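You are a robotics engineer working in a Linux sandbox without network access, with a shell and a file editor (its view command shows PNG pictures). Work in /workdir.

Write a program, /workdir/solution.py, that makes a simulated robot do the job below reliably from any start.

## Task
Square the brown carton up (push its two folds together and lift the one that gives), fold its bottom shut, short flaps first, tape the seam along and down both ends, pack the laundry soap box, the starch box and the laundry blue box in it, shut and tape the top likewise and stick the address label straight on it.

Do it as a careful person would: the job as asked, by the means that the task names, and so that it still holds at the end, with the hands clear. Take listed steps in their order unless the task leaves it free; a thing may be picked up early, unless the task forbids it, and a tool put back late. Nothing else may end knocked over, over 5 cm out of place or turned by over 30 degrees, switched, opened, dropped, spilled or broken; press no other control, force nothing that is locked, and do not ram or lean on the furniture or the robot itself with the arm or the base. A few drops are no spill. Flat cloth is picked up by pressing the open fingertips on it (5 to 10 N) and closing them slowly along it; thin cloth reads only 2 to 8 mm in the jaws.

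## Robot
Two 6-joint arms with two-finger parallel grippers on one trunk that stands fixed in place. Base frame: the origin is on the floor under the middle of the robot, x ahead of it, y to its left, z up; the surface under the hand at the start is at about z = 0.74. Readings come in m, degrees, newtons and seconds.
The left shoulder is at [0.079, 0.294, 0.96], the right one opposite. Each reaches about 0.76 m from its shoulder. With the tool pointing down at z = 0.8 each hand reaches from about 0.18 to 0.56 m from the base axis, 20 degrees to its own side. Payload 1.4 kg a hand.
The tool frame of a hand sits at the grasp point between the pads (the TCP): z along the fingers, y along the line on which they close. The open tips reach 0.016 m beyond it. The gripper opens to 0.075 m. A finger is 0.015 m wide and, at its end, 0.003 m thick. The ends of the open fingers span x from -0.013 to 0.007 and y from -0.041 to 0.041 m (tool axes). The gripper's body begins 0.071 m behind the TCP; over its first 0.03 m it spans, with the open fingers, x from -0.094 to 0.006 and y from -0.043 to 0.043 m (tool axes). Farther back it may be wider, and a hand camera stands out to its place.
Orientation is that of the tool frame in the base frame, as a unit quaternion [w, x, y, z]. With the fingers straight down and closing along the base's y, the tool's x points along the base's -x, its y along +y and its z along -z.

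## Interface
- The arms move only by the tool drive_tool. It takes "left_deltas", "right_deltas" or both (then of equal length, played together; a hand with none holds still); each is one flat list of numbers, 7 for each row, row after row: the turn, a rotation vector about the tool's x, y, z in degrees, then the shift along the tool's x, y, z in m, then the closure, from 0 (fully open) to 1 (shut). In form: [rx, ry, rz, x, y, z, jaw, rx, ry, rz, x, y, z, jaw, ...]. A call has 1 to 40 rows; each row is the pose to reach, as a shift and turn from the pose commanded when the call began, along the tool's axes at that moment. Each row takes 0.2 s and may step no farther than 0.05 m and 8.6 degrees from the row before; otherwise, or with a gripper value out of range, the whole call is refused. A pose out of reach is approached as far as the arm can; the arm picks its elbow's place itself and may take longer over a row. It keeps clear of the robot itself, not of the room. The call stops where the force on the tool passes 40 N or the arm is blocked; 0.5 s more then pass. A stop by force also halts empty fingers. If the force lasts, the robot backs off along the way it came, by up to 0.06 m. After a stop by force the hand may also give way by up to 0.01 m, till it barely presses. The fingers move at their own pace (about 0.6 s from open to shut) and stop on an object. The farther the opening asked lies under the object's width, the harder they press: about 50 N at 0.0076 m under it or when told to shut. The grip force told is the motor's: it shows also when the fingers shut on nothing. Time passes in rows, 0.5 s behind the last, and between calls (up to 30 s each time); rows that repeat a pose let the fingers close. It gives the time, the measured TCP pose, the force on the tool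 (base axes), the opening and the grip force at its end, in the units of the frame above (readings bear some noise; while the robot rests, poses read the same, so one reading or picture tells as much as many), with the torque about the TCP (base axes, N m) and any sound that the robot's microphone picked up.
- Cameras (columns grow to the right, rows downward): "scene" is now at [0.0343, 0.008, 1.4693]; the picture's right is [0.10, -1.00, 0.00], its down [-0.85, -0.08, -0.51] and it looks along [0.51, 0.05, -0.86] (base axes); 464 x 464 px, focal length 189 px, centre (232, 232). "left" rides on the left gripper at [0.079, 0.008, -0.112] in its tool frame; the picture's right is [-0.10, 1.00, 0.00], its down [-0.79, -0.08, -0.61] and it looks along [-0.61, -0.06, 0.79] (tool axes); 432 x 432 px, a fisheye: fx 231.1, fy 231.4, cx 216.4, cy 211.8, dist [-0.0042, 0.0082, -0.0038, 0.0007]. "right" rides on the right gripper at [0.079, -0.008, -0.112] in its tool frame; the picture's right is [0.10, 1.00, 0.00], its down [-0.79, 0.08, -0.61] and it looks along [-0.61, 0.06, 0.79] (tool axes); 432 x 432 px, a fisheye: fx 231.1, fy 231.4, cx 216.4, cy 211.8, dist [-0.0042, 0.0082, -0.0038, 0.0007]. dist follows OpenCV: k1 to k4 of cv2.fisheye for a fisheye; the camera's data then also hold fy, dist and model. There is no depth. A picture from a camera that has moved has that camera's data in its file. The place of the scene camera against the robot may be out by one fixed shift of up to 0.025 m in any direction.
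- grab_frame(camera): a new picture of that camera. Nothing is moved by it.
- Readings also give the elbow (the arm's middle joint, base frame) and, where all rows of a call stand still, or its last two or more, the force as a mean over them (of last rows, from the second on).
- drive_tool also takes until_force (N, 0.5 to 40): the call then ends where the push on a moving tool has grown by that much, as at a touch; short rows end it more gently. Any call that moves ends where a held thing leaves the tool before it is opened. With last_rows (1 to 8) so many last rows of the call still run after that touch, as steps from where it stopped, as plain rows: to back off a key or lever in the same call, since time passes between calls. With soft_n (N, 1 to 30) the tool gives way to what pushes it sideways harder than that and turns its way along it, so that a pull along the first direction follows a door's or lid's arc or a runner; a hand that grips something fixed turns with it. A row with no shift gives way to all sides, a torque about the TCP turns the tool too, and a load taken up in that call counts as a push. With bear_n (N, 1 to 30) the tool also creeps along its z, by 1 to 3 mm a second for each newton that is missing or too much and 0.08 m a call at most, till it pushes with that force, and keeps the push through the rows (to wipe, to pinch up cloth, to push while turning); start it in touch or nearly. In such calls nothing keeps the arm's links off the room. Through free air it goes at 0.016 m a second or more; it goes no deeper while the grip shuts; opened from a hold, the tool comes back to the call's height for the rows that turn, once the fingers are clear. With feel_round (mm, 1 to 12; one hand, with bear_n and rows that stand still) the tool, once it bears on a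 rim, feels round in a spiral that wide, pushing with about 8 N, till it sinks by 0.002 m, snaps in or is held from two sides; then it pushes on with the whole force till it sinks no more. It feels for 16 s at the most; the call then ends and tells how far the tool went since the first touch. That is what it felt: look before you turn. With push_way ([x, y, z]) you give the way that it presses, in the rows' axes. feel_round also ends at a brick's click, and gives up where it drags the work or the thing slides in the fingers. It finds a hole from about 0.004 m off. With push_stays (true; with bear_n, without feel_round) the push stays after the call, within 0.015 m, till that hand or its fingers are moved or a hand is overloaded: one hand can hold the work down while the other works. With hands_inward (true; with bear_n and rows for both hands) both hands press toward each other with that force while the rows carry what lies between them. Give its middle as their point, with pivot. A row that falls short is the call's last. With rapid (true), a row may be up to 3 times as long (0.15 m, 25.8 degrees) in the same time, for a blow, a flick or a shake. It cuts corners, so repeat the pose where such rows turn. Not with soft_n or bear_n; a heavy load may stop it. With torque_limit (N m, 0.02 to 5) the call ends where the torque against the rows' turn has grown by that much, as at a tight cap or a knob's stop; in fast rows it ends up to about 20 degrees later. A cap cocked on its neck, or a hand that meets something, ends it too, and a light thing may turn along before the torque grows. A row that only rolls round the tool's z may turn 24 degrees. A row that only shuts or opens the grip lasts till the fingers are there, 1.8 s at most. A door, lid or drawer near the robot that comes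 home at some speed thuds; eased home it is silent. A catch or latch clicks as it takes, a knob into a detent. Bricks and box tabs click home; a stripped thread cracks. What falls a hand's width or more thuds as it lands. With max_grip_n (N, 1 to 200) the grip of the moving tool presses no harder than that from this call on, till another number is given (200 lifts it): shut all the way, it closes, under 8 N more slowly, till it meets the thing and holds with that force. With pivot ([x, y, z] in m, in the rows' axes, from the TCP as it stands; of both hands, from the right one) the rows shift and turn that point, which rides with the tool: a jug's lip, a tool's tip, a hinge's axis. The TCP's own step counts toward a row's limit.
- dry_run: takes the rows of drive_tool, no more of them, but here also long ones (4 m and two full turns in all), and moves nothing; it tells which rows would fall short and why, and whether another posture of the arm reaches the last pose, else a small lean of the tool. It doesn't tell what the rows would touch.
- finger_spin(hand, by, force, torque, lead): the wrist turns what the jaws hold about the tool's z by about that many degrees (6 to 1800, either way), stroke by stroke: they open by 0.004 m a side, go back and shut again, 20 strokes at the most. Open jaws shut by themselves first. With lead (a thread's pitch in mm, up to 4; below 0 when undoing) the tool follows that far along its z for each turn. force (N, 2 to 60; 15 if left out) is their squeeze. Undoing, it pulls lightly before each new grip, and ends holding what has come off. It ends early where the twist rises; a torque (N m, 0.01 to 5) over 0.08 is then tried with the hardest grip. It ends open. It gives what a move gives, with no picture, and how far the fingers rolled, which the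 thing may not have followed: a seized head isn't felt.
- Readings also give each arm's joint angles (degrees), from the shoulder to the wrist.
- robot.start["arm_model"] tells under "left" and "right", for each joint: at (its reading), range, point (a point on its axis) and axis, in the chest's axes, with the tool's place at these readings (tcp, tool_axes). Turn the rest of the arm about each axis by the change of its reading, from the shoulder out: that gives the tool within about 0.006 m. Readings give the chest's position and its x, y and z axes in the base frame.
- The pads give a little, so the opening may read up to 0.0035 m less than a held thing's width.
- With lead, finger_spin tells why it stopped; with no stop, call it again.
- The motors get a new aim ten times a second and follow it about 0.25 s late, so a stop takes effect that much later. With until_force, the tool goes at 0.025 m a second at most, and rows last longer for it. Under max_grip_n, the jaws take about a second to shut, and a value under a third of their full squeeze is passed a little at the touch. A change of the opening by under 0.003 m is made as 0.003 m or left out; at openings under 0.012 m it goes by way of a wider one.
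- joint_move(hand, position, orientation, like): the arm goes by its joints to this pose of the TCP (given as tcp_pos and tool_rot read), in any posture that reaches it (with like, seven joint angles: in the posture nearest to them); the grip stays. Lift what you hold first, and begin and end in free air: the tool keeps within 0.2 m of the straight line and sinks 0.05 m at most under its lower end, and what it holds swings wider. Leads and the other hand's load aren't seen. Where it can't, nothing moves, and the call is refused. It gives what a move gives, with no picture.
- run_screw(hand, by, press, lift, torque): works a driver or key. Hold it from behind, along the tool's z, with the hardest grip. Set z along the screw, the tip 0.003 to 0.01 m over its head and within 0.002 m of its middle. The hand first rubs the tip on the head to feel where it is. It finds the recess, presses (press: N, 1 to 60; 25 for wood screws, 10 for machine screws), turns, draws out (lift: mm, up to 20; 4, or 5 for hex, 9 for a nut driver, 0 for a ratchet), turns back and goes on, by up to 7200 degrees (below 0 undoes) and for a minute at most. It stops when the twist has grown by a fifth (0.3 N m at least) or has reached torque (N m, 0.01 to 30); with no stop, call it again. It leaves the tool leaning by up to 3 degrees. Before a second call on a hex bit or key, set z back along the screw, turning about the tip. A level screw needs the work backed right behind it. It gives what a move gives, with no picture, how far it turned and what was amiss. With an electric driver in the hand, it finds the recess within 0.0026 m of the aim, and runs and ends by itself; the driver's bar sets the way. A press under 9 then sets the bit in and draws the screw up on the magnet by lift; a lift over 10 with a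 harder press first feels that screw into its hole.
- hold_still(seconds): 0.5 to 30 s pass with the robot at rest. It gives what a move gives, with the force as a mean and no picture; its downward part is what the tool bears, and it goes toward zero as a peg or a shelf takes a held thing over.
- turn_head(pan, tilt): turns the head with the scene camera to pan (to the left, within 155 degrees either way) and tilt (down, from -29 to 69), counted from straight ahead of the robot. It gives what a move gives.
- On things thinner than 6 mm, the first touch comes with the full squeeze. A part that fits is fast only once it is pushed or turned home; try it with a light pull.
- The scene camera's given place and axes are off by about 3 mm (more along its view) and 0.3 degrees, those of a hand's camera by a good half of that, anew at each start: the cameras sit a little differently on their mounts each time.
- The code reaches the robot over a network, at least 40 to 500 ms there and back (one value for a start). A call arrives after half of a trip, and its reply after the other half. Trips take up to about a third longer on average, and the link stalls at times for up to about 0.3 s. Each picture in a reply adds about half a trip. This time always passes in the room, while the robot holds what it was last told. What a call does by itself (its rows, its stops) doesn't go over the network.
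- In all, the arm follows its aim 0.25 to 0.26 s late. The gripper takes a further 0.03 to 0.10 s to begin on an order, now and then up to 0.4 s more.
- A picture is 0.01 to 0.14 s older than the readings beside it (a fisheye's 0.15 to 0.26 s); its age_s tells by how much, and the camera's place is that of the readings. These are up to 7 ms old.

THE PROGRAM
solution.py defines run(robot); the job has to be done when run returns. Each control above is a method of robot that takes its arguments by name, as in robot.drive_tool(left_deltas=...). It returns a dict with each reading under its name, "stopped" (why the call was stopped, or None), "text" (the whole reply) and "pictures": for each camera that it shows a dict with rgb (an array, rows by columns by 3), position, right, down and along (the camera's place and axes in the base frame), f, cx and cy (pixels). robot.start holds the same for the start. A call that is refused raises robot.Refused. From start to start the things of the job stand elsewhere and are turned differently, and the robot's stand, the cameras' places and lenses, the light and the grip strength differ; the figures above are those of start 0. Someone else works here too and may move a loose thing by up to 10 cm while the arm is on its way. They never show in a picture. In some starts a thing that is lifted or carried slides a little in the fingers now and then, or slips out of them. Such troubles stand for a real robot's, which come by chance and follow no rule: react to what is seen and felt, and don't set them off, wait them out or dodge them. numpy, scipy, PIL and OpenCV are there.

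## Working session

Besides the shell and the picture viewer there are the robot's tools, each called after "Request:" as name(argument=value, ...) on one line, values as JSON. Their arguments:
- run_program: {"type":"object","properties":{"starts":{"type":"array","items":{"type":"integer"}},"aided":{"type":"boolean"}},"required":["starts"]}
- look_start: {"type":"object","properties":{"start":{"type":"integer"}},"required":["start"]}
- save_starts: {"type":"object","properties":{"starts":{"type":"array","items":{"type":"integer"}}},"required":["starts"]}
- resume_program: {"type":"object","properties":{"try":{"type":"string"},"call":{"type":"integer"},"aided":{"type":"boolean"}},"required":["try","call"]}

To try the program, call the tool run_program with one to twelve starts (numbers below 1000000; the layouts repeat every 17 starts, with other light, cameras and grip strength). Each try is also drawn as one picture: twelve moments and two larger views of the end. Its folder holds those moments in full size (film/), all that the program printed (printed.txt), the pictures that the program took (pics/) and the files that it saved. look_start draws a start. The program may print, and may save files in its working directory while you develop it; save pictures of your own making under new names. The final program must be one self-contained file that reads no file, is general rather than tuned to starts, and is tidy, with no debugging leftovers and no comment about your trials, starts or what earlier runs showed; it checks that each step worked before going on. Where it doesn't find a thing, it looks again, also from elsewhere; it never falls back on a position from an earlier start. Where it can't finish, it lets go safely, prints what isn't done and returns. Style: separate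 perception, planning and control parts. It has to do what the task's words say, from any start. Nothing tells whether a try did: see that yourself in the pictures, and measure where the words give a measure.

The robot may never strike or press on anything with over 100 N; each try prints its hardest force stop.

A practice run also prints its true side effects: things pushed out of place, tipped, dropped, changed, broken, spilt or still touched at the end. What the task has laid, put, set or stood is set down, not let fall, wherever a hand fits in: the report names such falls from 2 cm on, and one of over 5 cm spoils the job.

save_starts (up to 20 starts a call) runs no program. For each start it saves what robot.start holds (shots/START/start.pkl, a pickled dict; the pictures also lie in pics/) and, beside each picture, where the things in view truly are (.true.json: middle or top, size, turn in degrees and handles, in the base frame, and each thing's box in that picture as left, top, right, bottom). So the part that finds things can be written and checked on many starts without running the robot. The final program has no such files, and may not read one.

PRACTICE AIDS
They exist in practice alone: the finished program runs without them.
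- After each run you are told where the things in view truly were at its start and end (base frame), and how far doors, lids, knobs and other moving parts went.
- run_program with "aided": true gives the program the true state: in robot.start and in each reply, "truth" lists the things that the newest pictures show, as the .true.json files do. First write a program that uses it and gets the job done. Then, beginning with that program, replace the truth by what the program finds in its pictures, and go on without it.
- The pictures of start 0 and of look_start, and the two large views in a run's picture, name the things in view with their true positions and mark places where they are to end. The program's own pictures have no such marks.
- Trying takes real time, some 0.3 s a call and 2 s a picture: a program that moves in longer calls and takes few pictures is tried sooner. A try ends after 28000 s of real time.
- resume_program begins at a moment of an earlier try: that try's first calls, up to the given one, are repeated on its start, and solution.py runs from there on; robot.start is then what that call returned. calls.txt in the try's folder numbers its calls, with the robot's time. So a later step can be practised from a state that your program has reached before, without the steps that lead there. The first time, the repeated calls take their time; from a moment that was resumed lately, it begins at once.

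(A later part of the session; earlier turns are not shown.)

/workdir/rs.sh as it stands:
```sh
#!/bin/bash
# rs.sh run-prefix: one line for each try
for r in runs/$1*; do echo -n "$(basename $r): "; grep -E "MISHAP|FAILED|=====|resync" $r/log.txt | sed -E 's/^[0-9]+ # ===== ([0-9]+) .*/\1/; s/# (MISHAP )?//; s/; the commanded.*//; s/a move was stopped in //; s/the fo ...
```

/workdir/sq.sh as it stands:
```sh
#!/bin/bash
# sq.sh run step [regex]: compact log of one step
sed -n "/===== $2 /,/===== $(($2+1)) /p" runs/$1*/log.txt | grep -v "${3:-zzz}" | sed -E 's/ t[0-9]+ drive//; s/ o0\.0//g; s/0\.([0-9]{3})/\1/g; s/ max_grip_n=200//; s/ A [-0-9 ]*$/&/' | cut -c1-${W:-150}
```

```bash
cd /workdir && cat lib/50_planning.py lib/54_places.py; sed -n 286,300p lib/70_job.py
```

```text
# ============================================================================
# Planning: free ways, and the choice among ways to do a thing
# ============================================================================

class Failed(Exception):
    """A step has gone wrong; `thing` is what is then in doubt."""

    def __init__(self, why, thing=None):
        super().__init__(why)
        self.thing = thing


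TRUNK = [Block(Pose((0, 0, 0.7)), (0.335, 0.86, 0.325)), Block(Pose((-0.05, 0, 1.0)), (0.09, 0.09, 1.2))]
SHOULDERS = np.array([(0.06, 0.3 * side, z, radius) for side in (1, -1) for z, radius in ((0.88, 0.06), (0.93, 0.062), (0.985, 0.068))])
UNSEEN = Block(Pose((0.6, 0, 0.7)), (0.9, 2, 0.28))   # kept clear of until the table has been looked at
ARM_SWELL = 1.2   # the robot keeps its arms apart as if they were that much thicker
TIPS = 8   # so many of a hand's balls belong to its fingertips
CAMERA = 5   # and so many of the last to its camera
SHUT_HAND, OPEN_HAND = hand_balls(0), hand_balls(FULL_OPENING)


class Room:
    """Blocks and balls to keep clear of."""

    def __init__(self, blocks, balls=None):
        self.solids, self.balls = Solids(blocks), balls
        self.swell = np.where(np.arange(len(balls)) < len(SHOULDERS), 1.0, ARM_SWELL) if balls is not None else None

    @classmethod
    def of(cls, scene, arm, without=(), balls=None):
        """All that stands in an arm's way, the other arm included unless `balls` stand for it."""
        things = [thing for thing in scene.things() if thing not in without and (arm is None or thing.holder is not arm)]
        blocks = TRUNK + [block for thing in things for block in thing.hull()] + [scene.table or UNSEEN] * (scene.table not in without)
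        others = [other.body() for other in scene.arms if arm not in (other, None) and other not in without]
        return cls(blocks, np.vstack([SHOULDERS, *(others if balls is None else [balls])]))

    def gap(self, balls):
        gap = self.solids.gap(balls)
        if self.balls is None:
            return gap
        return min(gap, float((cdist(balls[:, :3], self.balls[:, :3]) - (balls[:, 3:] + self.balls[:, 3]) * self.swell).min()))


def joint_line(a, b, step=4.0):
    return np.linspace(a, b, 2 + int(np.abs(b - a).max() / step))


def find_way(starts, goals, gap_at):
    """Postures from starts[0] to goals[0] between which the arm keeps well clear, or as clear as at the ends; or None.

    The further starts and goals are postures near them that are worth trying on the way.
    """
    ends = [(end, gap_at(end)) for end in (starts[0], goals[0])]

    def clear(a, b):
        line = joint_line(a, b, 3.0)
        line = [*line[np.argsort(np.abs(np.linspace(-1, 1, len(line))))], *joint_line(*line[:2], 0.5)[1:-1], *joint_line(*line[-2:], 0.5)[1:-1]]
        return all(gap_at(joints) >= min([wanted] + [gap - 0.002 + wanted / 30 * np.abs(joints - end).max() for end, gap in ends]) for joints in line)

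    random = np.random.default_rng(0)
    for wanted in (0.03, 0.018, 0.009):
        trees = [[[end]] + [[end, via] for via in vias if clear(end, via)] for end, *vias in (starts, goals)]
        for out, back in sorted(product(*trees), key=lambda pair: len(pair[0]) + len(pair[1])):
            if clear(out[-1], back[-1]):
                return out + back[::-1]
        for attempt in range(250):
            own, other = trees[attempt % 2], trees[1 - attempt % 2]
            branch = own[random.integers(len(own))]
            toward = (other[0][0] - branch[-1]) * random.uniform(0, 0.6) * random.integers(2)
            via = branch[-1] + toward + random.normal(vec(0, -10, -8, 0, 0, 0), min(8 + attempt / 5, 30)) * random.uniform(0.3, 1)
            via = np.clip(via, JOINT_LOW + 5, JOINT_HIGH - 5)
            if not clear(branch[-1], via):
                continue
            own.append(branch + [via])
            for rest in (other[0], min(other, key=lambda way: np.abs(way[-1] - via).max())):
                if clear(via, rest[-1]):
                    way = own[-1] + rest[::-1]
                    return way[::-1] if attempt % 2 else way
    return None


def escapes(arm, pose):
    """Postures in which the hand has drawn back or risen from a pose."""
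    solved = [arm.solve(arm.eased(away)) for away in (pose.backed(0.06), pose.shifted(0.06 * Z), pose.shifted(0.13 * Z))]
    return [joints for joints, margin in solved if margin > 0]


Choice = namedtuple("Choice", "cost arm plan values")
NO_CHOICE, POOR_CHOICE = Choice(45.0, None, None, None), Choice(90.0, None, None, None)


def lack(have, wanted):
    return (1 - min(have, wanted) / wanted) ** 2


def ranked(cost, *values):
    """Values with a cost that grows by `cost` for each step away from the first."""
    return [(cost * abs((value - values[0]) / (values[1] - values[0])), value) for value in values]


def around(middle, step, count, cost):
    return ranked(cost, middle, *(middle + side * step * i for i in range(1, count + 1) for side in (1, -1)))


def choose(arm, build, room, near=None, hand=SHUT_HAND, best=NO_CHOICE, **ranges):
    """The best plan that `build` makes from the ranked values, judged by the reach and the clearance of its key poses.

    `build` returns a plan and its key poses. `near` is what the fingertips may touch and the rest of the hand may come close to.
    """
    options = [(sum(cost for cost, _ in option), [value for _, value in option]) for option in product(*ranges.values())]
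    for cost, values in sorted(options, key=lambda option: option[0]):
        if cost >= best.cost:
            break
        values = dict(zip(ranges, values))
        plan, poses = build(**values)
        if plan is None:
            continue
        postures, margin = [], 99.0
        for pose in poses:
            joints, own_margin = arm.solve(pose)
            postures.append(joints)
            margin = min(margin, own_margin)
            if margin < 0:
                break
        cost += 14 * lack(margin, 15)
        if margin < 0 or cost >= best.cost:
            continue
        bodies = [arm.balls(joints, hand) for joints in postures]
        cost += 25 * lack(room.gap(np.vstack(bodies)), 0.025)
        if near and cost < best.cost:
            cost += 15 * lack(near.gap(np.vstack([body[TIPS:] for body in bodies])), 0.012)
        if cost < best.cost:
            best = Choice(cost, arm, plan, values)
    return best


def need(choice, what):
    if choice.plan is None:
        raise Failed(f"no hand can {what}")
    return choice


def body_at(arm, poses, hand=SHUT_HAND):
    return np.vstack([arm.balls(arm.solve(pose)[0], hand) for pose in poses])


# ============================================================================
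# Planning: where to work
# ============================================================================

WORK_PLACE, WORK_HEADING = vec(0.41, -0.15), -52
ELBOW_ROOM = 0.18   # no box is to lie nearer to the place of work


def plan_gun_move(scene, goal):
    """The grip, if possible with the camera on the handle's side, by which the gun goes to one of the ranked poses `goal`."""
    def build(goal, tilt, turn, lean):
        grip = handle_grip(turn + 180, 180 - tilt) if scene.gun.overturned else handle_grip(turn, tilt)
        return (leaning(grip, lean), goal), [pose.backed(back) for pose in (scene.gun.pose * leaning(grip, lean), goal * grip) for back in (0, 0.07)]

    room = Room.of(scene, scene.right, (scene.gun, scene.table, scene.left))
    return need(choose(scene.right, build, room, hand=OPEN_HAND, goal=sorted(goal, key=lambda item: item[0])[:40], turn=ranked(6.0, 0, 180),
                       tilt=ranked(0.5, 15, 25, 5, 35, -5, 45, -15), lean=around(0, 14, 2, 8.0)), "move the tape gun")


def gun_rests(scene):
    """Ranked poses, clear of the work, from which the gun can be taken with the taping grip."""
    room, rests = Room.of(scene, None, (scene.gun, scene.table)), []
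    for x, y, yaw in product(np.arange(0.26, 0.58, 0.04), np.arange(-0.74, -0.44, 0.04), range(-180, 180, 15)):
        rest = Pose((x, y, TABLE_Z + scene.gun.height), rot(Z, yaw))
        margin = scene.right.margin(rest * TAPING_GRIP, (rest * TAPING_GRIP).backed(0.07))
        if margin > 5 and table_margin(scene, scene.gun.hull(rest)[1].corners()) > 0.04:
            balls = cover(scene.gun.hull(rest))
            apart = np.linalg.norm(balls[:, :2] - WORK_PLACE, axis=1).min()
            cost = 14 * lack(margin, 15) + 20 * lack(room.gap(balls), 0.09) + 20 * lack(apart - 0.25, 0.1)
            cost += 20 * max(0, norm(rest.p[:2] - scene.right.mount[:2]) - 0.42)
            rests.append((cost + 5 * norm(rest.p - scene.gun.pose.p) + abs(wrap(yaw - yaw_of(scene.gun.pose.x))) / 100, rest))
    return rests


Flip = namedtuple("Flip", "start grip high new_grip goal")


def plan_gun_flip(scene):
    """The overturned gun is taken at `start` and lifted high, where it swings down in the loosened fingers; then it is laid on its plate."""
    gun, right = scene.gun, scene.right
    room, table, rests = Room.of(scene, right, (gun, scene.table, scene.left)), Room([scene.table]), gun_rests(scene)

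    def lifting(grip, start, inward):
        tool = start * grip
        high = Pose(vec(*(tool.p + inward * unit(right.mount - tool.p))[:2], TABLE_Z + 0.265), rot(start.y, 12) @ tool.R)
        return (start, grip, high), [tool, tool.backed(0.07), high]

    def laying(grip, goal):
        return (grip, goal), [(goal * grip).backed(back) for back in (0, 0.07)]

    starts, flips = [(0, gun.pose)] + [(cost + 12, rest * Pose(R=rot(Y, -4) @ rot(X, 180))) for cost, rest in rests], []
    for turn in (0, 180):
        up = choose(right, partial(lifting, handle_grip(turn, 135, -0.09)), room, table, OPEN_HAND, start=starts, inward=ranked(1.0, 0, 0.05, 0.1))
        down = choose(right, partial(laying, handle_grip(turn, 45, -0.09)), room, table, OPEN_HAND, goal=rests)
        if up.plan and down.plan:
            flips.append(Choice(up.cost + down.cost, right, Flip(*up.plan, *down.plan), None))
    return need(min(flips, key=lambda flip: flip.cost, default=NO_CHOICE), "turn the tape gun over")


def work_costs(scene, pose, end):
    """The costs of all that is done to that end of the carton at `pose`, one after the other."""
    done = {(BOTTOM, wall): 90 for wall in range(4) if end == TOP}
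    opened = scene.imagine(pose, done)
    half_shut = scene.imagine(pose, {**done, **{(end, wall): 85 for wall in SHORT_WALLS}})
    shut = scene.imagine(pose, {**done, **{(end, wall): 90 for wall in range(4)}})
    yield 14 * lack(scene.right.margin(*(gun_at(seam_of(shut.carton, end), *key) * TAPING_GRIP for key in GUN_KEYS)), 15)
    yield plan_pincer(shut, end).cost
    yield plan_anchor(shut, end).cost
    yield sum(choice.cost for choice in plan_long_flaps(half_shut, end))
    for wall in SHORT_WALLS:
        yield plan_stroke(opened, end, wall).cost
    if end == BOTTOM:
        yield sum(choice.cost for choice in plan_squeeze(shut)[1])
        return
    yield plan_label(shut).cost
    for box in scene.boxes:
        yield plan_packing(opened, box, None).cost


def plan_work_place(scene, end, plan_getting_there):
    """The choice that `plan_getting_there` gives for the pose at which the work on that end goes best."""
    room, places = Room.of(scene, None, (scene.carton, scene.table)), []
    for dx, dy, turn in product(np.arange(-0.06, 0.09, 0.02), np.arange(-0.12, 0.07, 0.03), (0, 4, -4, 8, -8)):
        pose = standing(WORK_PLACE + (dx, dy), WORK_HEADING + turn, end)
        base = Block(Pose((*pose.p[:2], TABLE_Z + 0.03), pose.R), (LENGTH, WIDTH, 0))
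        cost = 25 * lack(room.gap(cover([base])), 0.06) + 12 * lack(table_margin(scene, base.corners()) + 0.04, 0.06)
        places.append((cost + 20 * math.hypot(dx, dy) + abs(turn) / 4, pose))
    best = POOR_CHOICE
    for count, (cost, pose) in enumerate(sorted(places, key=lambda place: place[0])):
        if best.cost < max(cost, (24 if end == BOTTOM else 44) + count):
            break
        try:
            for part in work_costs(scene, pose, end):
                cost += part
                if cost > best.cost:
                    break
            else:
                choice = plan_getting_there(scene, end, pose)
                best = min(best, choice._replace(cost=cost + choice.cost), key=lambda choice: choice.cost)
        except Failed:
            continue
    return need(best, "bring the carton to a place of work")
            return stop(right, angle, max(0, 3 - abs(angle - 92) / 10), 0, down)

        for arm in scene.arms:
            hands.travel(arm, at[arm](start, 0.015, 0.045)[0], 0)
            self.sight(carton, arm, 0.012)
        if start > FLAT:
            hands.settle({arm: at[arm](start, 0.015, 0.009 * (arm is left))[0] for arm in scene.arms}, 0.002)
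            push((start, 0), (start, 5))
        elif not any(open_up(*tactic) for tactic in ((1.0, 0.002), (1.15, 0.0), (1.25, 0.004))):
            raise Failed("the carton doesn't open")
        push(*((angle, force) for angle, force in ((45, 8.5), (60, 8.5), (75, 8), (85, 6), (90, 5)) if angle > start))
        hands.move(right, bend(92, 8), speed=0.05, spin=12)
        hands.move(left, at[left](90, 0.02, 0.01)[0], at[left](90, 0.04, 0.04)[0])
        bends = [bend(angle, np.interp(angle, (100, 140), (8, 4))) for angle in np.linspace(100, OVERBEND, 6)]
        returns = [bend(angle, 2) for angle in np.linspace(OVERBEND - 10, 95, 5)]
```

```bash
cd /workdir && ./rs.sh 093; W=150 ./sq.sh 093_start18 2 | head -50; cat lib/99_dev.py
```

```text
093_start16: 0|1|2|3|4|5|6|99 the carton has slid away under the first long flap|7|183 no hand can press on the carton|209 row 27 (left hand): the arm was blocked (hand on something outside)|211 resync left [-0.  -1.6  1.9 -5.6 -0.   0.1]|239 resync right [-1.2 -2.8  0.  -0.2 -1.5  1.6]|271 resync left [ 0.6  3.6 -6.5 28.1  1.6 -1.4]|312 the tape has not been cut|315 resync right [ 0.4 -0.1  0.4 -1.6 -5.8  6.2]|316 the right hand finds no clear way|317 the right hand finds no clear way|317 FAILED Failed('the right hand finds no clear way') |

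093_start17: 0|1|2|3|4|5|6|7|8|9|10|251 resync right [-0.5  1.9 -3.3  1.8 -0.3  0.1]|11|298 resync right [ 0.4  1.8 -1.4  0.2 -0.3 -0. ]|12|327 resync right [-0.5  0.1 -2.   1.7 -0.2  0. ]|13|14|15|16|17|18|507 resync left [-1.7  0.2 -0.6  0.8 -0.1 -1.2]|19|20|530 ===== end real 1951|

093_start18: 0|1|2|87 the carton doesn't open|107 row 3 (left hand):  44 N |109 resync left [-1.6 -1.2  3.  -2.2 -2.3 -1.8]|125 row 3 (left hand):  48 N |127 resync left [-1.5 -1.   1.3 -0.6 -1.7 -1.7]|143 row 3 (left hand):  43 N |159 row 3 (left hand):  46 N |159 FAILED Failed('row 3 (left hand):  46 N |

093_start19: 0|1|33 resync right [ 0.   1.4 -2.7  1.7 -0.4 -0.1]|35 resync right [ 0.1 -0.6  1.9 -1.2 -0.8 -0.1]|2|3|4|5|6|7|8|237 resync left [ 0.3 -1.2  2.2 -1.6 -0.1  0.8]|9|10|11|12|13|14|15|16|415 resync right [-0.1 -1.2  1.8 -0.2 -0.5 -0.1]|432 the carton is not where it should be|463 the carton is not where it should be|465 resync left [ 0.   7.  -9.8 27.2 -0.  -0.2]|468 resync right [ 0.2 -0.3  0.2  0.2 -3.7  0.3]|498 row 31 (left hand): the arm was blocked (hand on something outside)|500 resync left [-0.  -2.2  2.2 -6.8  0.3  0.1]|503 resync right [-1.6 -1.6  5.7  0.7  3.3 -1. ]|531 resync right [-0.7 -2.1 -0.1 -1.5 -1.1  2.2]|563 resync left [ 0.1  2.5 -5.1 26.8  0.2 -0.2]|593 the carton is not

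093_start20: 0|1|2|3|4|5|6|7|8|214 resync left [-0.4  1.  -2.9  1.7  0.4 -0.4]|9|10|11|12|13|14|15|16|17|18|19|20|521 ===== end real 2130|

093_start23: 0|1|2|82 row 2 (left hand):  42 N |99 row 3 (left hand):  43 N |115 row 3 (left hand):  41 N |117 resync left [-1.4 -1.9  1.4  0.1 -1.4 -0.9]|133 row 3 (left hand):  41 N |135 resync left [-1.2 -1.3  0.9  0.4 -1.3 -0.9]|151 row 3 (left hand):  40 N |151 FAILED Failed('row 3 (left hand):  40 N |

093_start24: 0|1|2|3|4|5|6|7|191 the tape has not been cut|194 resync right [  1.2   0.6   0.1   0.4 -12.9  26. ]|213 the hand has not got hold of the flap|216 resync left [ 0.7  1.2 -2.1  1.1  0.2  0.7]|8|9|10|11|12|444 resync right [-0.5 -1.   2.2 -0.9 -0.1 -0.4]|13|14|15|16|17|18|19|20|643 ===== end real 2314|

093_start28: 0|1|2|3|4|5|6|7|193 a hand could not get to where it was to go|194 resync right [-0.3 -0.5  1.1 -0.2  1.1  4.5]|8|9|10|253 resync left [ 0.4  1.1 -1.9  1.2  0.1 -0.2]|256 resync right [-0.3 -0.9  2.  -1.3 -0.   0.1]|11|282 the starch box is not where it should be|12|13|14|15|16|17|18|19|20|527 ===== end real 1911|

37 # ===== 2 square the carton up real 103
37 # plan_squaring left c18.1 fore=30 turn=30 lean=22 high_lean=55 right c0.0 fore=15 turn=0 lean=38 high_lean=35 (5s)
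38 L14 L[604 -018 798 F -2 0 1] 
39 look left carton 94/0.91 [-9 4 -1] feeder 67/0.90 [-9 3 1] A 2 0 0 0 0 0 0 0 0
40 R12 R[396 -339 799 F -1 0 1] T0,0,0,0
41 look right carton 100/0.86 [-11 1 -1] A 2 0 0 0 0 0 0 0 0
42 L4 R4 L[599 -022 768 F 0 1 1] R[397 -338 765 F 0 -0 2] 
43 look left carton 93/0.92 [-11 3 -0] feeder 38/0.89 A 2 0 0 0 0 0 0 0 0
44 look right carton 93/0.88 [-11 3 -0] A 2 0 0 0 0 0 0 0 0
45 L2 R2 L[596 -022 758 F 2 -1 2] R[399 -340 751 F -0 1 1] 
46 L2 R2 L[598 -022 761 F -1 1 -1] R[400 -339 751 F 1 -0 -1] 
47 L12 until_force=8 L[597 -022 757 F 3 -1 2]  !! stopped in row 10 (left hand): the force on the tool changed by as much as was asked; the commanded 
48 R11 until_force=8 R[400 -339 747 F -2 -1 2]  !! stopped in row 8 (right hand): the force on the tool changed by as much as was asked; the commanded
49 L2 R2 L[598 -022 763 F 3 -1 -1] R[400 -339 751 F 1 -1 -1] 
50 L2 R2 L[593 -029 764 F 2 -1 0] R[404 -335 755 F 1 0 -2] 
51 L2 L[590 -027 758 F -2 2 1] 
52 L2 L[595 -029 765 F -4 1 -1] 
53 L5 R5 L[592 -033 763 F -0 4 3] R[410 -324 755 F -2 -4 1] @543 -117 742 y-122 t0
53 # push (2, 4, 002) [-1.  8.  2.] [6. 2. 0.]
54 L6 R6 L[557 -070 763 F -3 4 2] R[422 -303 778 F 1 -1 -1] @520 -147 742 y-119 t0
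54 # push (5, 15.0, 002) [-52.   9.  -8.] [31. 20. -2.]
55 L11 R11 L[592 -031 762 F 3 -0 -1] R[412 -324 759 F -0 1 1] @529 -134 742 y-121 t0
55 # push (2, 0, 006) [2. 6. 1.] [7. 7. 1.]
56 L2 R2 L[597 -026 768 F 5 -2 -2] R[404 -337 765 F 2 -0 -2] 
57 L2 R2 L[598 -021 767 F -1 0 -2] R[401 -340 764 F 1 1 -1] 
58 look left carton 86/0.92 [-8 4 -0] feeder 40/0.89 [-9 3 1] A 2 0 0 0 0 0 0 0 0
59 look right gun 42/0.62 carton 97/0.90 [-12 1 -0] A 2 0 0 0 0 0 0 0 0
60 L3 R3 L[587 -035 765 F -2 3 1] R[392 -356 755 F -1 0 1] 
61 L2 R2 L[586 -034 762 F -4 2 -0] R[390 -354 753 F -0 0 2] 
62 L12 until_force=8 L[586 -035 757 F -2 1 2]  !! stopped in row 9 (left hand): the force on the tool changed by as much as was asked; the commanded p
63 R11 until_force=8 R[391 -354 747 F -2 -1 1]  !! stopped in row 9 (right hand): the force on the tool changed by as much as was asked; the commanded
64 L2 R2 L[587 -034 763 F 3 -2 -1] R[393 -355 752 F 2 -1 -2] 
65 L2 R2 L[580 -041 761 F 6 -3 -1] R[394 -350 752 F 1 -0 -2] 
66 L2 R2 L[584 -043 766 F -3 2 0] R[396 -350 754 F -2 1 2] 
67 L2 R2 L[582 -041 762 F -3 2 1] R[395 -350 753 F -0 -0 2] 
68 L4 R4 L[579 -045 759 F 3 2 1] R[401 -339 751 F -2 -5 0] @532 -131 742 y-122 t0
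68 # push (2, 4, 0.0) [-1.  3. -1.] [ 7. -2. -1.]
69 L7 R7 L[574 -051 757 F 10 13 8] R[403 -337 759 F -9 -14 -2] @532 -131 743 y-121 t1
69 # push (5, 17.25, 0.0) [-8.  1. -1.] [ 9. -2.  0.]
70 L3 R3 L[574 -051 757 F 9 16 8] R[405 -336 770 F -8 -17 -0] @533 -131 747 y-121 t3
70 # push (10, 20.7, 0.0) [-9.  1. -1.] [ 9. -2.  1.]
71 L10 R10 L[581 -051 756 F 2 13 0] R[416 -330 842 F -5 -9 1] sq8 @538 -133 763 y-121 t13
71 # push (45, 9.774999999999999, 0.0) [17.  2. -2.] [ 3. -7. -1.]
72 L13 R13 L[581 -042 758 F 2 -2 1] R[402 -341 756 F -1 0 2] sq3 @532 -131 742 y-121 t0
72 # push (2, 0, 004) [3. 2. 0.] [5. 3. 1.]
73 L3 R3 L[584 -037 764 F 0 -0 -2] R[393 -352 763 F 0 1 -1] sq5
74 L2 R2 L[586 -034 765 F 3 -2 -2] R[391 -355 763 F 0 0 -1] 
75 look left carton 93/0.62 [-9 3 -0] feeder 35/0.90 [-9 3 1] A 2 0 0 0 0 0 0 0 0
76 look right gun 34/0.68 carton 94/0.64 [-2 4 -0] A 2 0 0 0 0 0 0 0 0
77 L3 R3 L[601 -027 766 F -7 4 1] R[402 -348 754 F -2 1 2] 


# ---- development only ----
import pickle, time, os, io, base64, zlib, traceback
np.set_printoptions(precision=3, suppress=True, linewidth=200)
def freeze(o):
    class P(pickle.Pickler):
        def persistent_id(s, o):
            if isinstance(o, Spy): return '@robot'
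            if isinstance(o, type) and globals().get(o.__name__) is o and o.__module__ == Pose.__module__: return o.__name__
    b = io.BytesIO(); P(b, 2).dump(o); return zlib.compress(b.getvalue())
def thaw(b, robot=None):
    u = pickle.Unpickler(io.BytesIO(zlib.decompress(b))); u.persistent_load = lambda n: robot if n == '@robot' else globals()[n]
    return u.load()
def r_(v, k=0): return ' '.join(f'{x:.{k}f}' for x in np.ravel(v))
class Spy:
    def __init__(s, robot):
        s.r, s.start, s.Refused, s.n, s.job = robot, robot.start, robot.Refused, 0, None
        s.truth = {}; s.seen = {}; s.note(robot.start); s.f = open('log.txt', 'w'); s.t0 = time.time(); s.time = 0; s.was = ()
        for d in 'ks': os.makedirs(d, exist_ok=True)
    def note(s, rep):
        if rep.get('truth'): s.seen = {t['name']: t for t in rep['truth']}; s.truth.update(s.seen)
    def __getattr__(s, name):
        def call(**kw):
            s.n += 1; rep = getattr(s.r, name)(**kw); s.note(rep); s.time = rep.get('time_s', s.time)
            if name == 'grab_frame':
                c = kw['camera']; s.pic = dict(rep['pictures'][c]); s.camera = c; return rep
            line = f"{s.n} t{s.time:.0f} {name[:5]} " + ' '.join(f"{k[0].upper()}{len(v) // 7}" if k.endswith('deltas') else f'{k}={v}' for k, v in kw.items())
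            for h in ('left', 'right'):
                if h + '_deltas' in kw: line += f" {h[0].upper()}[{r_(rep[h + '_tcp_pos'], 3)} F {r_(rep[h + '_force'])} o{rep[h + '_opening'] * 1000:.1f}]"
            known = ('time_s', 'left_', 'right_', 'chest', 'head pan', 'left joints allow', 'right joints allow', 'taken', 'stops so far')
            extra = [l for l in rep.get('text', '').split('\n') if not l.startswith(known)]
            a = s.angles(); a, s.was = ' '.join(x for x in a.split('|') if x not in s.was), a.split('|')
            s.f.write(line + ' ' + a + (' !! ' + ' | '.join(extra) if extra else '') + '\n'); s.f.flush(); return rep
        return call
    def say(s, *a): s.f.write(f'{s.n} # ' + ' '.join(str(x) for x in a) + '\n'); s.f.flush()
    def roller(s, aim, scene, end, fix):
        if 'blue tape gun' not in s.truth: return
        T = s.truth; F = seam_of(scene.carton, end); G = scene.gun.pose; t, c = T['blue tape gun'], T['brown carton']
        def res(w):
            R = from_rotvec(w) @ G.R
            return np.r_[(R @ vec(-0.0928, -0.017, 0) - np.subtract(t['handles'][0], t['centre'])) * 1000, np.degrees(np.arccos(R[2, 2])) - t['tilt'], 0.15 * w]
        from scipy.optimize import least_squares
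        w = least_squares(res, np.zeros(3)).x; P = Pose(t['centre'], from_rotvec(w) @ G.R)
        W = scene.carton.pose * scene.carton.wall(FRONT)[0]; E = F.shifted(c['centre'] - W.p).turned(rot(Z, wrap(c['yaw'] - yaw_of(W.x), 180)), vec(*c['centre']))
        g = E.R.T @ P.R
        s.say('roll', r_(np.multiply(aim, (1000, 1000, 1))), '| bel', r_(F.inv()(G(ROLLER)) * 1000), '| true', r_(E.inv()(P(ROLLER)) * 1000), 'L', r_(np.degrees(np.arcsin(g[0, 0]))), 'ax', r_(np.degrees(g[::2, 2])), '| fix', r_(fix * 1000),
              'grip', r_(rotvec(scene.gun.local.R @ TAPING_GRIP.R)))
    def angles(s):
        T = s.truth
        if 'brown carton' not in T: return ''
        g = lambda n: f"{T[n]['now']:.0f}" if n in T else '?'
        fl = lambda e: ','.join(g(f'brown carton {w} {e} flap') for w in ('left', 'back', 'right', 'front')); t = T['brown carton']
        return f"sq{g('brown carton left wall')}|B{fl('bottom')}|T{fl('top')}|@{r_(t['centre'], 3)} y{t['yaw']:.0f} t{t['tilt']:.0f}".replace('-0,', '0,').replace(',-0', ',0')
def spy_on(S):
    absorb, play = Scene.absorb, Hands.play
    def absorbing(scene, view, arm=None):
        pickle.dump(dict(S.pic, truth=list(S.seen.values()), scene=freeze(scene)), open(f'k/{S.n:03d}_{S.camera}.pkl', 'wb'))
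        t = time.time(); seen = absorb(scene, view, arm); out = []
        for th, (n, share) in seen.items():
            T = S.seen.get({'tape gun': 'blue tape gun', 'carton': 'brown carton'}.get(th.name, th.name)); p = th.pose * th.wall(FRONT)[0] if th is scene.carton else th.pose
            if n >= 10 and (share < 0.5 or th.holder or th is scene.carton or np.linalg.norm(p.p - view.pose.p) < 0.26): out.append(f"{th.name.split()[-1 if 'box' not in th.name else -2]} {n}/{share:.2f}" + (f" [{r_((p.p - T['centre']) * 1000)}]" if T else ''))
        S.f.write(f"{S.n} look {S.camera} {' '.join(out)} A {r_(scene.carton.values[6:]).replace('-0', '0')}\n")
        im = cv2.resize(np.uint8(view.rgb), None, fx=1.5, fy=1.5, interpolation=cv2.INTER_CUBIC); o = getattr(view, 'outline', None)
        if o is not None:
            for p, m, b in zip(view.project(o.points([t.blocks() for t in o.things])), view.matched, o.border):
                cv2.circle(im, tuple(int(v * 16) for v in (p + 0.5) * 1.5 - 0.5), 14, ((0, 255, 255) if b else (255, 255, 0)) if m > 0.5 else (255, 0, 0) if b else (255, 0, 255), -1, cv2.LINE_AA, 4)
        cv2.imwrite(f'k/{S.n:03d}.jpg', im[..., ::-1]); return seen
    def playing(hands, rows, **options):
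        before = {arm: arm.joints for arm in rows}; play(hands, rows, **options)
        for arm, steps in rows.items():
            J = [arm.joints_read(p) for p, _ in steps[-6:]]
            open('lag.txt', 'a').write(f"{S.n} {arm.side} {r_(arm.joints, 2)} {r_(J[-1] - arm.joints, 2)} {r_(J[-1] - J[0], 2)} {r_(hands.give[arm], 2)}\n")
    Scene.absorb, Hands.play = absorbing, playing
    for name in [n for n in globals() if n.startswith('plan_')]:
        def told(*a, f=globals()[name], name=name, **k):
            top = not S.busy; S.busy = True; t = time.time()
            try: r = f(*a, **k)
            finally: S.busy = not top
            cs = [r] if isinstance(r, Choice) else [c for x in r for c in (x if isinstance(x, list) else [x]) if isinstance(c, Choice)]
            if top and name == 'plan_work_place': S.say('goal', r.plan.goal.p, round(yaw_of(r.plan.goal.x)))
            if top: S.say(name, *[f"{c.arm and c.arm.name} c{c.cost:.1f} " + ' '.join(f'{k}={v:.3g}' for k, v in (c.values or {}).items() if np.isscalar(v)) for c in cs], f'({time.time() - t:.0f}s)')
            return r
        globals()[name] = told
def run(robot):
    S = Spy(robot); S.busy = False; first = 0; st = robot.start
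    if SAVED and st['time_s'] > 1:
        off = lambda s: abs(s[3] - st['time_s']) / 1000 + sum(norm(a.reading.p - st[a.name + '_tcp_pos']) for a in s[2].scene.arms)
        best = min(((*thaw(base64.b64decode(b), S), t) for t, b in SAVED), key=off); S.n, first, job, _ = best; S.say('state off', round(off(best), 4))
    else: job = Job(S)
    spy_on(S); globals()['SPY'] = S
    if 'experiment' in globals():
        try: return experiment(job)
        except Exception as e: return S.say('FAILED', repr(e), traceback.format_exc())
    for index, (name, step) in list(enumerate(job.steps()))[first:LAST + 1]:
        open(f's/{index}', 'wb').write(freeze((S.n, index, job))); open('s/index', 'a').write(f'{index} {S.n} {S.time:.1f}\n')
        S.say('=====', index, name, f'real {time.time() - S.t0:.0f}')
        globals()['MAX_ROWS'] = 3 if index in FINE else 40
        try: job.attempt(step) if RETRY else step()
        except Exception as e:
            S.say('FAILED', repr(e), traceback.format_exc() if not isinstance(e, Failed) else ''); print('FAILED', index, name, e)
            for c in ('scene', 'left', 'right'): cv2.imwrite(f'k/end_{c}.jpg', np.asarray(S.grab_frame(camera=c)['pictures'][c]['rgb'])[..., ::-1])
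            return
    open(f's/{index + 1}', 'wb').write(freeze((S.n, index + 1, job))); open('s/index', 'a').write(f'{index + 1} {S.n} {S.time:.1f}\n')
    S.say('===== end', f'real {time.time() - S.t0:.0f}'); print('done', index)
```

```bash
cd /workdir && W=150 ./sq.sh 093_start18 2 | sed -n 50,75p; ls runs/093_start18 2>/dev/null || ls; cat mont.py; grep -h "plan_squaring" $(ls -d */09[13]_start* 2>/dev/null | sed 's#$#/log.txt#') | head -30
```

```text
77 L3 R3 L[601 -027 766 F -7 4 1] R[402 -348 754 F -2 1 2] 
78 L2 L[600 -027 761 F 0 -1 0] 
79 L12 until_force=8 L[599 -028 758 F -1 0 3]  !! stopped in row 7 (left hand): the force on the tool changed by as much as was asked; the commanded p
80 R13 until_force=8 R[403 -348 747 F -1 -2 0]  !! stopped in row 10 (right hand): the force on the tool changed by as much as was asked; the commande
81 L2 R2 L[600 -028 762 F 4 -2 -2] R[404 -348 752 F 0 -1 -2] 
82 L2 R2 L[594 -033 760 F 5 -3 -2] R[407 -342 756 F 1 -2 -1] 
83 L2 R2 L[595 -034 760 F -4 2 1] R[407 -344 757 F 0 0 -1] sq6
84 L5 R5 L[594 -043 763 F 5 2 4] R[414 -332 758 F -3 -3 1] sq7 @538 -122 742 y-121 t0
84 # push (2, 4, 004) [-4.  7.  3.] [ 7.  5. -0.]
85 L7 R7 L[570 -079 768 F 7 4 8] R[422 -317 774 F -4 -6 -4] sq2 @546 -109 750 y-122 t5
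85 # push (5, 18.75, 004) [-49.  13.   2.] [24. 15. -2.]
86 L12 R12 L[596 -043 765 F -5 2 2] R[415 -333 763 F -0 1 0] @561 -093 742 y-122 t0
86 # push (2, 0, 008) [-3.  9.  5.] [ 7. 10.  1.]
87 L2 R2 L[599 -035 769 F 2 -2 -1] R[406 -345 765 F 0 -1 -1] sq4 @561 -091 742 y-122 t0
87 # MISHAP the carton doesn't open
88 t145 hold_ seconds=1 
89 L6 until_force=20 L[600 -035 841 F 4 -3 0] 
90 L22 L[130 522 997 F -1 -1 -2] 
91 R6 until_force=20 R[406 -344 836 F -1 1 -1] 
92 R10 R[129 -504 1.001 F 0 -0 -1] 
93 look scene carton 61/0.45 [-29 -36 -0] A 2 0 0 0 0 0 0 0 0
94 t162 turn_ pan=-10 tilt=50 
95 look scene carton 60/0.92 [-8 1 0] A 2 0 0 0 0 0 0 0 0
96 t166 turn_ pan=-10 tilt=50 
96 # plan_view right c0.1 azimuth=180 elevation=60 distance=0.34 roll=45 aside=-22 (0s)
97 R25 R[434 -057 979 F -2 -2 -0] 
calls.txt
film
film.png
k
lag.txt
log.txt
pics
printed.txt
s
solution.py
#!/usr/bin/env python3
"""mont.py run name... : montage of k/NAME.jpg"""
import sys,glob,cv2,numpy as np,os
ims=[]; run=None
for a in sys.argv[1:]:
    if '_start' in a: run=glob.glob(f'/workdir/runs/{a}')[0]; continue
    n,*crop=a.split(':'); f=glob.glob(f'{run}/film/{n[1:]}*')[0] if n[0]=='f' else f'{run}/k/{int(n):03d}.jpg' if n.isdigit() else f'{run}/k/{n}.jpg'
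    im=cv2.imread(f)
    if crop: x,y,w=map(float,crop[0].split(',')); H,W=im.shape[:2]; im=im[int(y*H):int(y*H+w*H),int(x*W):int(x*W+w*H)]
    S=int(os.environ.get('S',480)); im=cv2.resize(im,(S*im.shape[1]//im.shape[0],S),interpolation=cv2.INTER_AREA if im.shape[0]>S else cv2.INTER_CUBIC); cv2.putText(im,n,(4,16),0,0.55,(0,0,255),2); ims.append(im)
c=int(os.environ.get('C',3 if len(ims)!=4 else 2)); W=max(i.shape[1] for i in ims); ims=[np.pad(i,((0,0),(0,W-i.shape[1]),(0,0))) for i in ims]
while len(ims)>c and len(ims)%c: ims.append(ims[0]*0)
cv2.imwrite('/workdir/v/m.png',np.vstack([np.hstack(ims[i:i+c]) for i in range(0,len(ims),c)]))
47 # plan_squaring left c1.8 fore=45 turn=15 lean=38 high_lean=35 right c0.0 fore=15 turn=-15 lean=38 high_lean=35 (0s)
22 # plan_squaring left c0.8 fore=30 turn=0 lean=38 high_lean=35 right c3.6 fore=30 turn=-30 lean=30 high_lean=35 (1s)
38 # plan_squaring left c0.7 fore=30 turn=0 lean=38 high_lean=35 right c0.0 fore=15 turn=-15 lean=38 high_lean=35 (0s)
22 # plan_squaring left c1.0 fore=15 turn=0 lean=30 high_lean=35 right c0.7 fore=30 turn=-15 lean=38 high_lean=35 (0s)
22 # plan_squaring left c0.8 fore=30 turn=0 lean=38 high_lean=35 right c3.5 fore=30 turn=-30 lean=30 high_lean=35 (1s)
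22 # plan_squaring left c0.0 fore=15 turn=0 lean=38 high_lean=35 right c0.0 fore=15 turn=0 lean=38 high_lean=35 (0s)
37 # plan_squaring left c18.1 fore=30 turn=30 lean=22 high_lean=55 right c0.0 fore=15 turn=0 lean=38 high_lean=35 (5s)
99 # plan_squaring left c58.5 fore=45 turn=30 lean=22 high_lean=35 right c0.0 fore=15 turn=0 lean=38 high_lean=35 (5s)
117 # plan_squaring left c57.8 fore=45 turn=30 lean=22 high_lean=35 right c0.0 fore=15 turn=0 lean=38 high_lean=35 (5s)
135 # plan_squaring left c58.1 fore=45 turn=30 lean=22 high_lean=35 right c0.0 fore=15 turn=0 lean=38 high_lean=35 (6s)
151 # plan_squaring left c58.1 fore=45 turn=30 lean=22 high_lean=35 right c0.0 fore=15 turn=0 lean=38 high_lean=35 (6s)
44 # plan_squaring left c0.7 fore=30 turn=15 lean=38 high_lean=35 right c2.4 fore=45 turn=-15 lean=30 high_lean=35 (1s)
21 # plan_squaring left c0.1 fore=15 turn=0 lean=38 high_lean=35 right c0.7 fore=30 turn=-15 lean=38 high_lean=35 (1s)
41 # plan_squaring left c22.3 fore=45 turn=30 lean=22 high_lean=35 right c0.0 fore=15 turn=-15 lean=38 high_lean=35 (7s)
91 # plan_squaring left c52.1 fore=45 turn=30 lean=22 high_lean=35 right c0.0 fore=15 turn=0 lean=38 high_lean=35 (5s)
107 # plan_squaring left c52.0 fore=45 turn=30 lean=22 high_lean=35 right c0.0 fore=15 turn=0 lean=38 high_lean=35 (5s)
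125 # plan_squaring left c52.0 fore=45 turn=30 lean=22 high_lean=35 right c0.0 fore=15 turn=0 lean=38 high_lean=35 (6s)
143 # plan_squaring left c51.9 fore=45 turn=30 lean=22 high_lean=35 right c0.0 fore=15 turn=0 lean=38 high_lean=35 (5s)
22 # plan_squaring left c3.7 fore=15 turn=0 lean=30 high_lean=35 right c0.0 fore=15 turn=-15 lean=38 high_lean=35 (2s)
22 # plan_squaring left c2.6 fore=45 turn=0 lean=30 high_lean=35 right c0.0 fore=15 turn=0 lean=38 high_lean=35 (1s)
```

```bash
cd /workdir && S=520 C=2 ./mont.py 093_start18 39 43 093_start23 end_scene:0.2,0.15,0.6 43; sed -n 1,140p lib/30_things.py
```

```text
# ============================================================================
# Shapes of the things
# ============================================================================

TABLE_Z = 0.74
BROWN, ORANGE, RED, GREEN, BLUE, WHITE, DARK, TABLETOP, STEEL = range(9)
CORNERS = np.array(list(product((-1.0, 1.0), repeat=3)))


class Block:
    """An oblong with its middle and axes at `pose`."""

    def __init__(self, pose, size, colour=DARK):
        self.pose, self.size, self.colour = pose, np.asarray(size, float), colour

    def corners(self):
        return self.pose(CORNERS * self.size / 2)

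    def moved(self, pose):
        return Block(pose * self.pose, self.size, self.colour)


def cover(blocks):
    """Small balls all over the blocks."""
    grids = [block.pose(np.array(list(product(*(np.linspace(-side / 2, side / 2, 2 + int(side / 0.06)) if side > 0.005 else (0.0,)
                                                 for side in block.size))))) for block in blocks]
    return np.pad(np.vstack(grids), ((0, 0), (0, 1)), constant_values=0.002)


def disc(middle, radius, height, colour, count):
    side = 2 * radius * tan(90 / count)
    return [Block(Pose(middle, rot(Z, 180 * i / count)), (2 * radius, side, height), colour) for i in range(count)]


class Solids:
    """Many blocks, for quick distances and rays."""

    def __init__(self, blocks):
        self.blocks = blocks
        self.p = np.array([block.pose.p for block in blocks])
        self.R = np.array([block.pose.R for block in blocks])
        self.half = np.array([block.size / 2 for block in blocks])

    def gap(self, balls):
        """Least distance between the blocks and the balls."""
        q = np.abs((balls[:, :3] - self.p[:, None]) @ self.R) - self.half[:, None]
        distance = np.sqrt((np.maximum(q, 0) ** 2).sum(axis=2)) + np.minimum(q.max(axis=2), 0)
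        return float((distance - balls[:, 3]).min())

    def cast(self, origin, rays):
        """For each ray, the first block that it meets (or -1), how far off, and the normal of that face."""
        first, depth, normal = np.full(len(rays), -1), np.full(len(rays), 9.0), np.zeros((len(rays), 3))
        for index, (p, R, half) in enumerate(zip(self.p, self.R, self.half)):
            near = np.flatnonzero((rays @ (p - origin)) ** 2 > (p - origin) @ (p - origin) - half @ half)
            start, slope = (origin - p) @ R, 1 / (rays[near] @ R + 1e-12)
            enter, leave = -start * slope - half * np.abs(slope), -start * slope + half * np.abs(slope)
            distance = enter.max(axis=1)
            hit = (distance > 0) & (distance < leave.min(axis=1)) & (distance < depth[near] - 1e-5)
            first[near[hit]], depth[near[hit]], normal[near[hit]] = index, distance[hit], R.T[enter[hit].argmax(axis=1)]
        return first, depth, normal


class Thing:
    """A thing on the table or in a hand. `values` is its shift and turn from where it was last put."""

    WAYS = 1   # in so many ways it can come to lie

    def __init__(self, name, parts, height, symmetry=180, hull=None, weight=0.0):
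        self.name, self.own_parts, self.own_hull = name, parts, hull
        self.height, self.symmetry, self.weight = height, symmetry, weight
        self.values = np.zeros(6)
        self.found = False
        self.put(Pose((0, 0, TABLE_Z + height)))
        self.rest, self.home = self.pose, None   # where it last lay, and from where it was first taken

    def set(self, values):
        self.values = values

    def put(self, pose, holder=None):
        self.holder = holder
        self.anchor = Pose(pose.p)
        self.attitude = (holder.pose if holder else self.anchor).inv() * pose
        self.set(np.r_[np.zeros(6), self.values[6:]])

    @property
    def local(self):
        return nudge(self.values) * self.attitude

    @property
    def pose(self):
        return (self.holder.pose if self.holder else self.anchor) * self.local

    def parts(self):
        return self.own_parts

    def blocks(self, pose=None):
        """The blocks whose edges show in pictures."""
        pose = pose or self.pose
        return [part.moved(pose) for part in self.parts()]

    def hull(self, pose=None):
        """The blocks that hold all of it."""
        pose = pose or self.pose
        return [part.moved(pose) for part in self.own_hull or self.parts()]

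    def balls(self):
        return cover(self.hull(Pose()))

    def resting(self, place, R, lift=0.0):
        """Its pose with axes R whose lowest corner is `lift` over the table."""
        lowest = min(block.corners()[:, 2].min() for block in self.hull(Pose(R=R)))
        return Pose((*place[:2], TABLE_Z + lift - lowest), R)

    def lying(self, way):
        """Takes the thing to lie in one of its ways, and returns a pose for that."""
        return self.rest


class Packet(Thing):
    """A box of goods. Its z is up whichever face it lies on, and its x is along the longer side of that face."""

    WAYS = 3

    def __init__(self, name, size, colour):
        super().__init__(name, None, size[2] / 2, weight=1.0)
        self.size, self.colour, self.packed = vec(*size), colour, False
        self.lying(0)

    def lying(self, way):
        size = np.r_[np.delete(self.size, 2 - way), self.size[2 - way]]
        band = Block(Pose(size[2] / 2 * Z), (0.97 * size[0], 0.36 * size[1], 0.0002), WHITE)
        self.own_hull, self.height = [Block(Pose(), size, self.colour)], size[2] / 2
        self.own_parts = self.own_hull + [band] * (way == 0)
        return self.resting(self.rest.p, np.eye(3))


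HANDLE = Block(Pose((-0.0865, -0.018, 0)), (0.131, 0.02, 0.03), BLUE)
ROLL = vec(0.0385, 0.009, 0.0)
```

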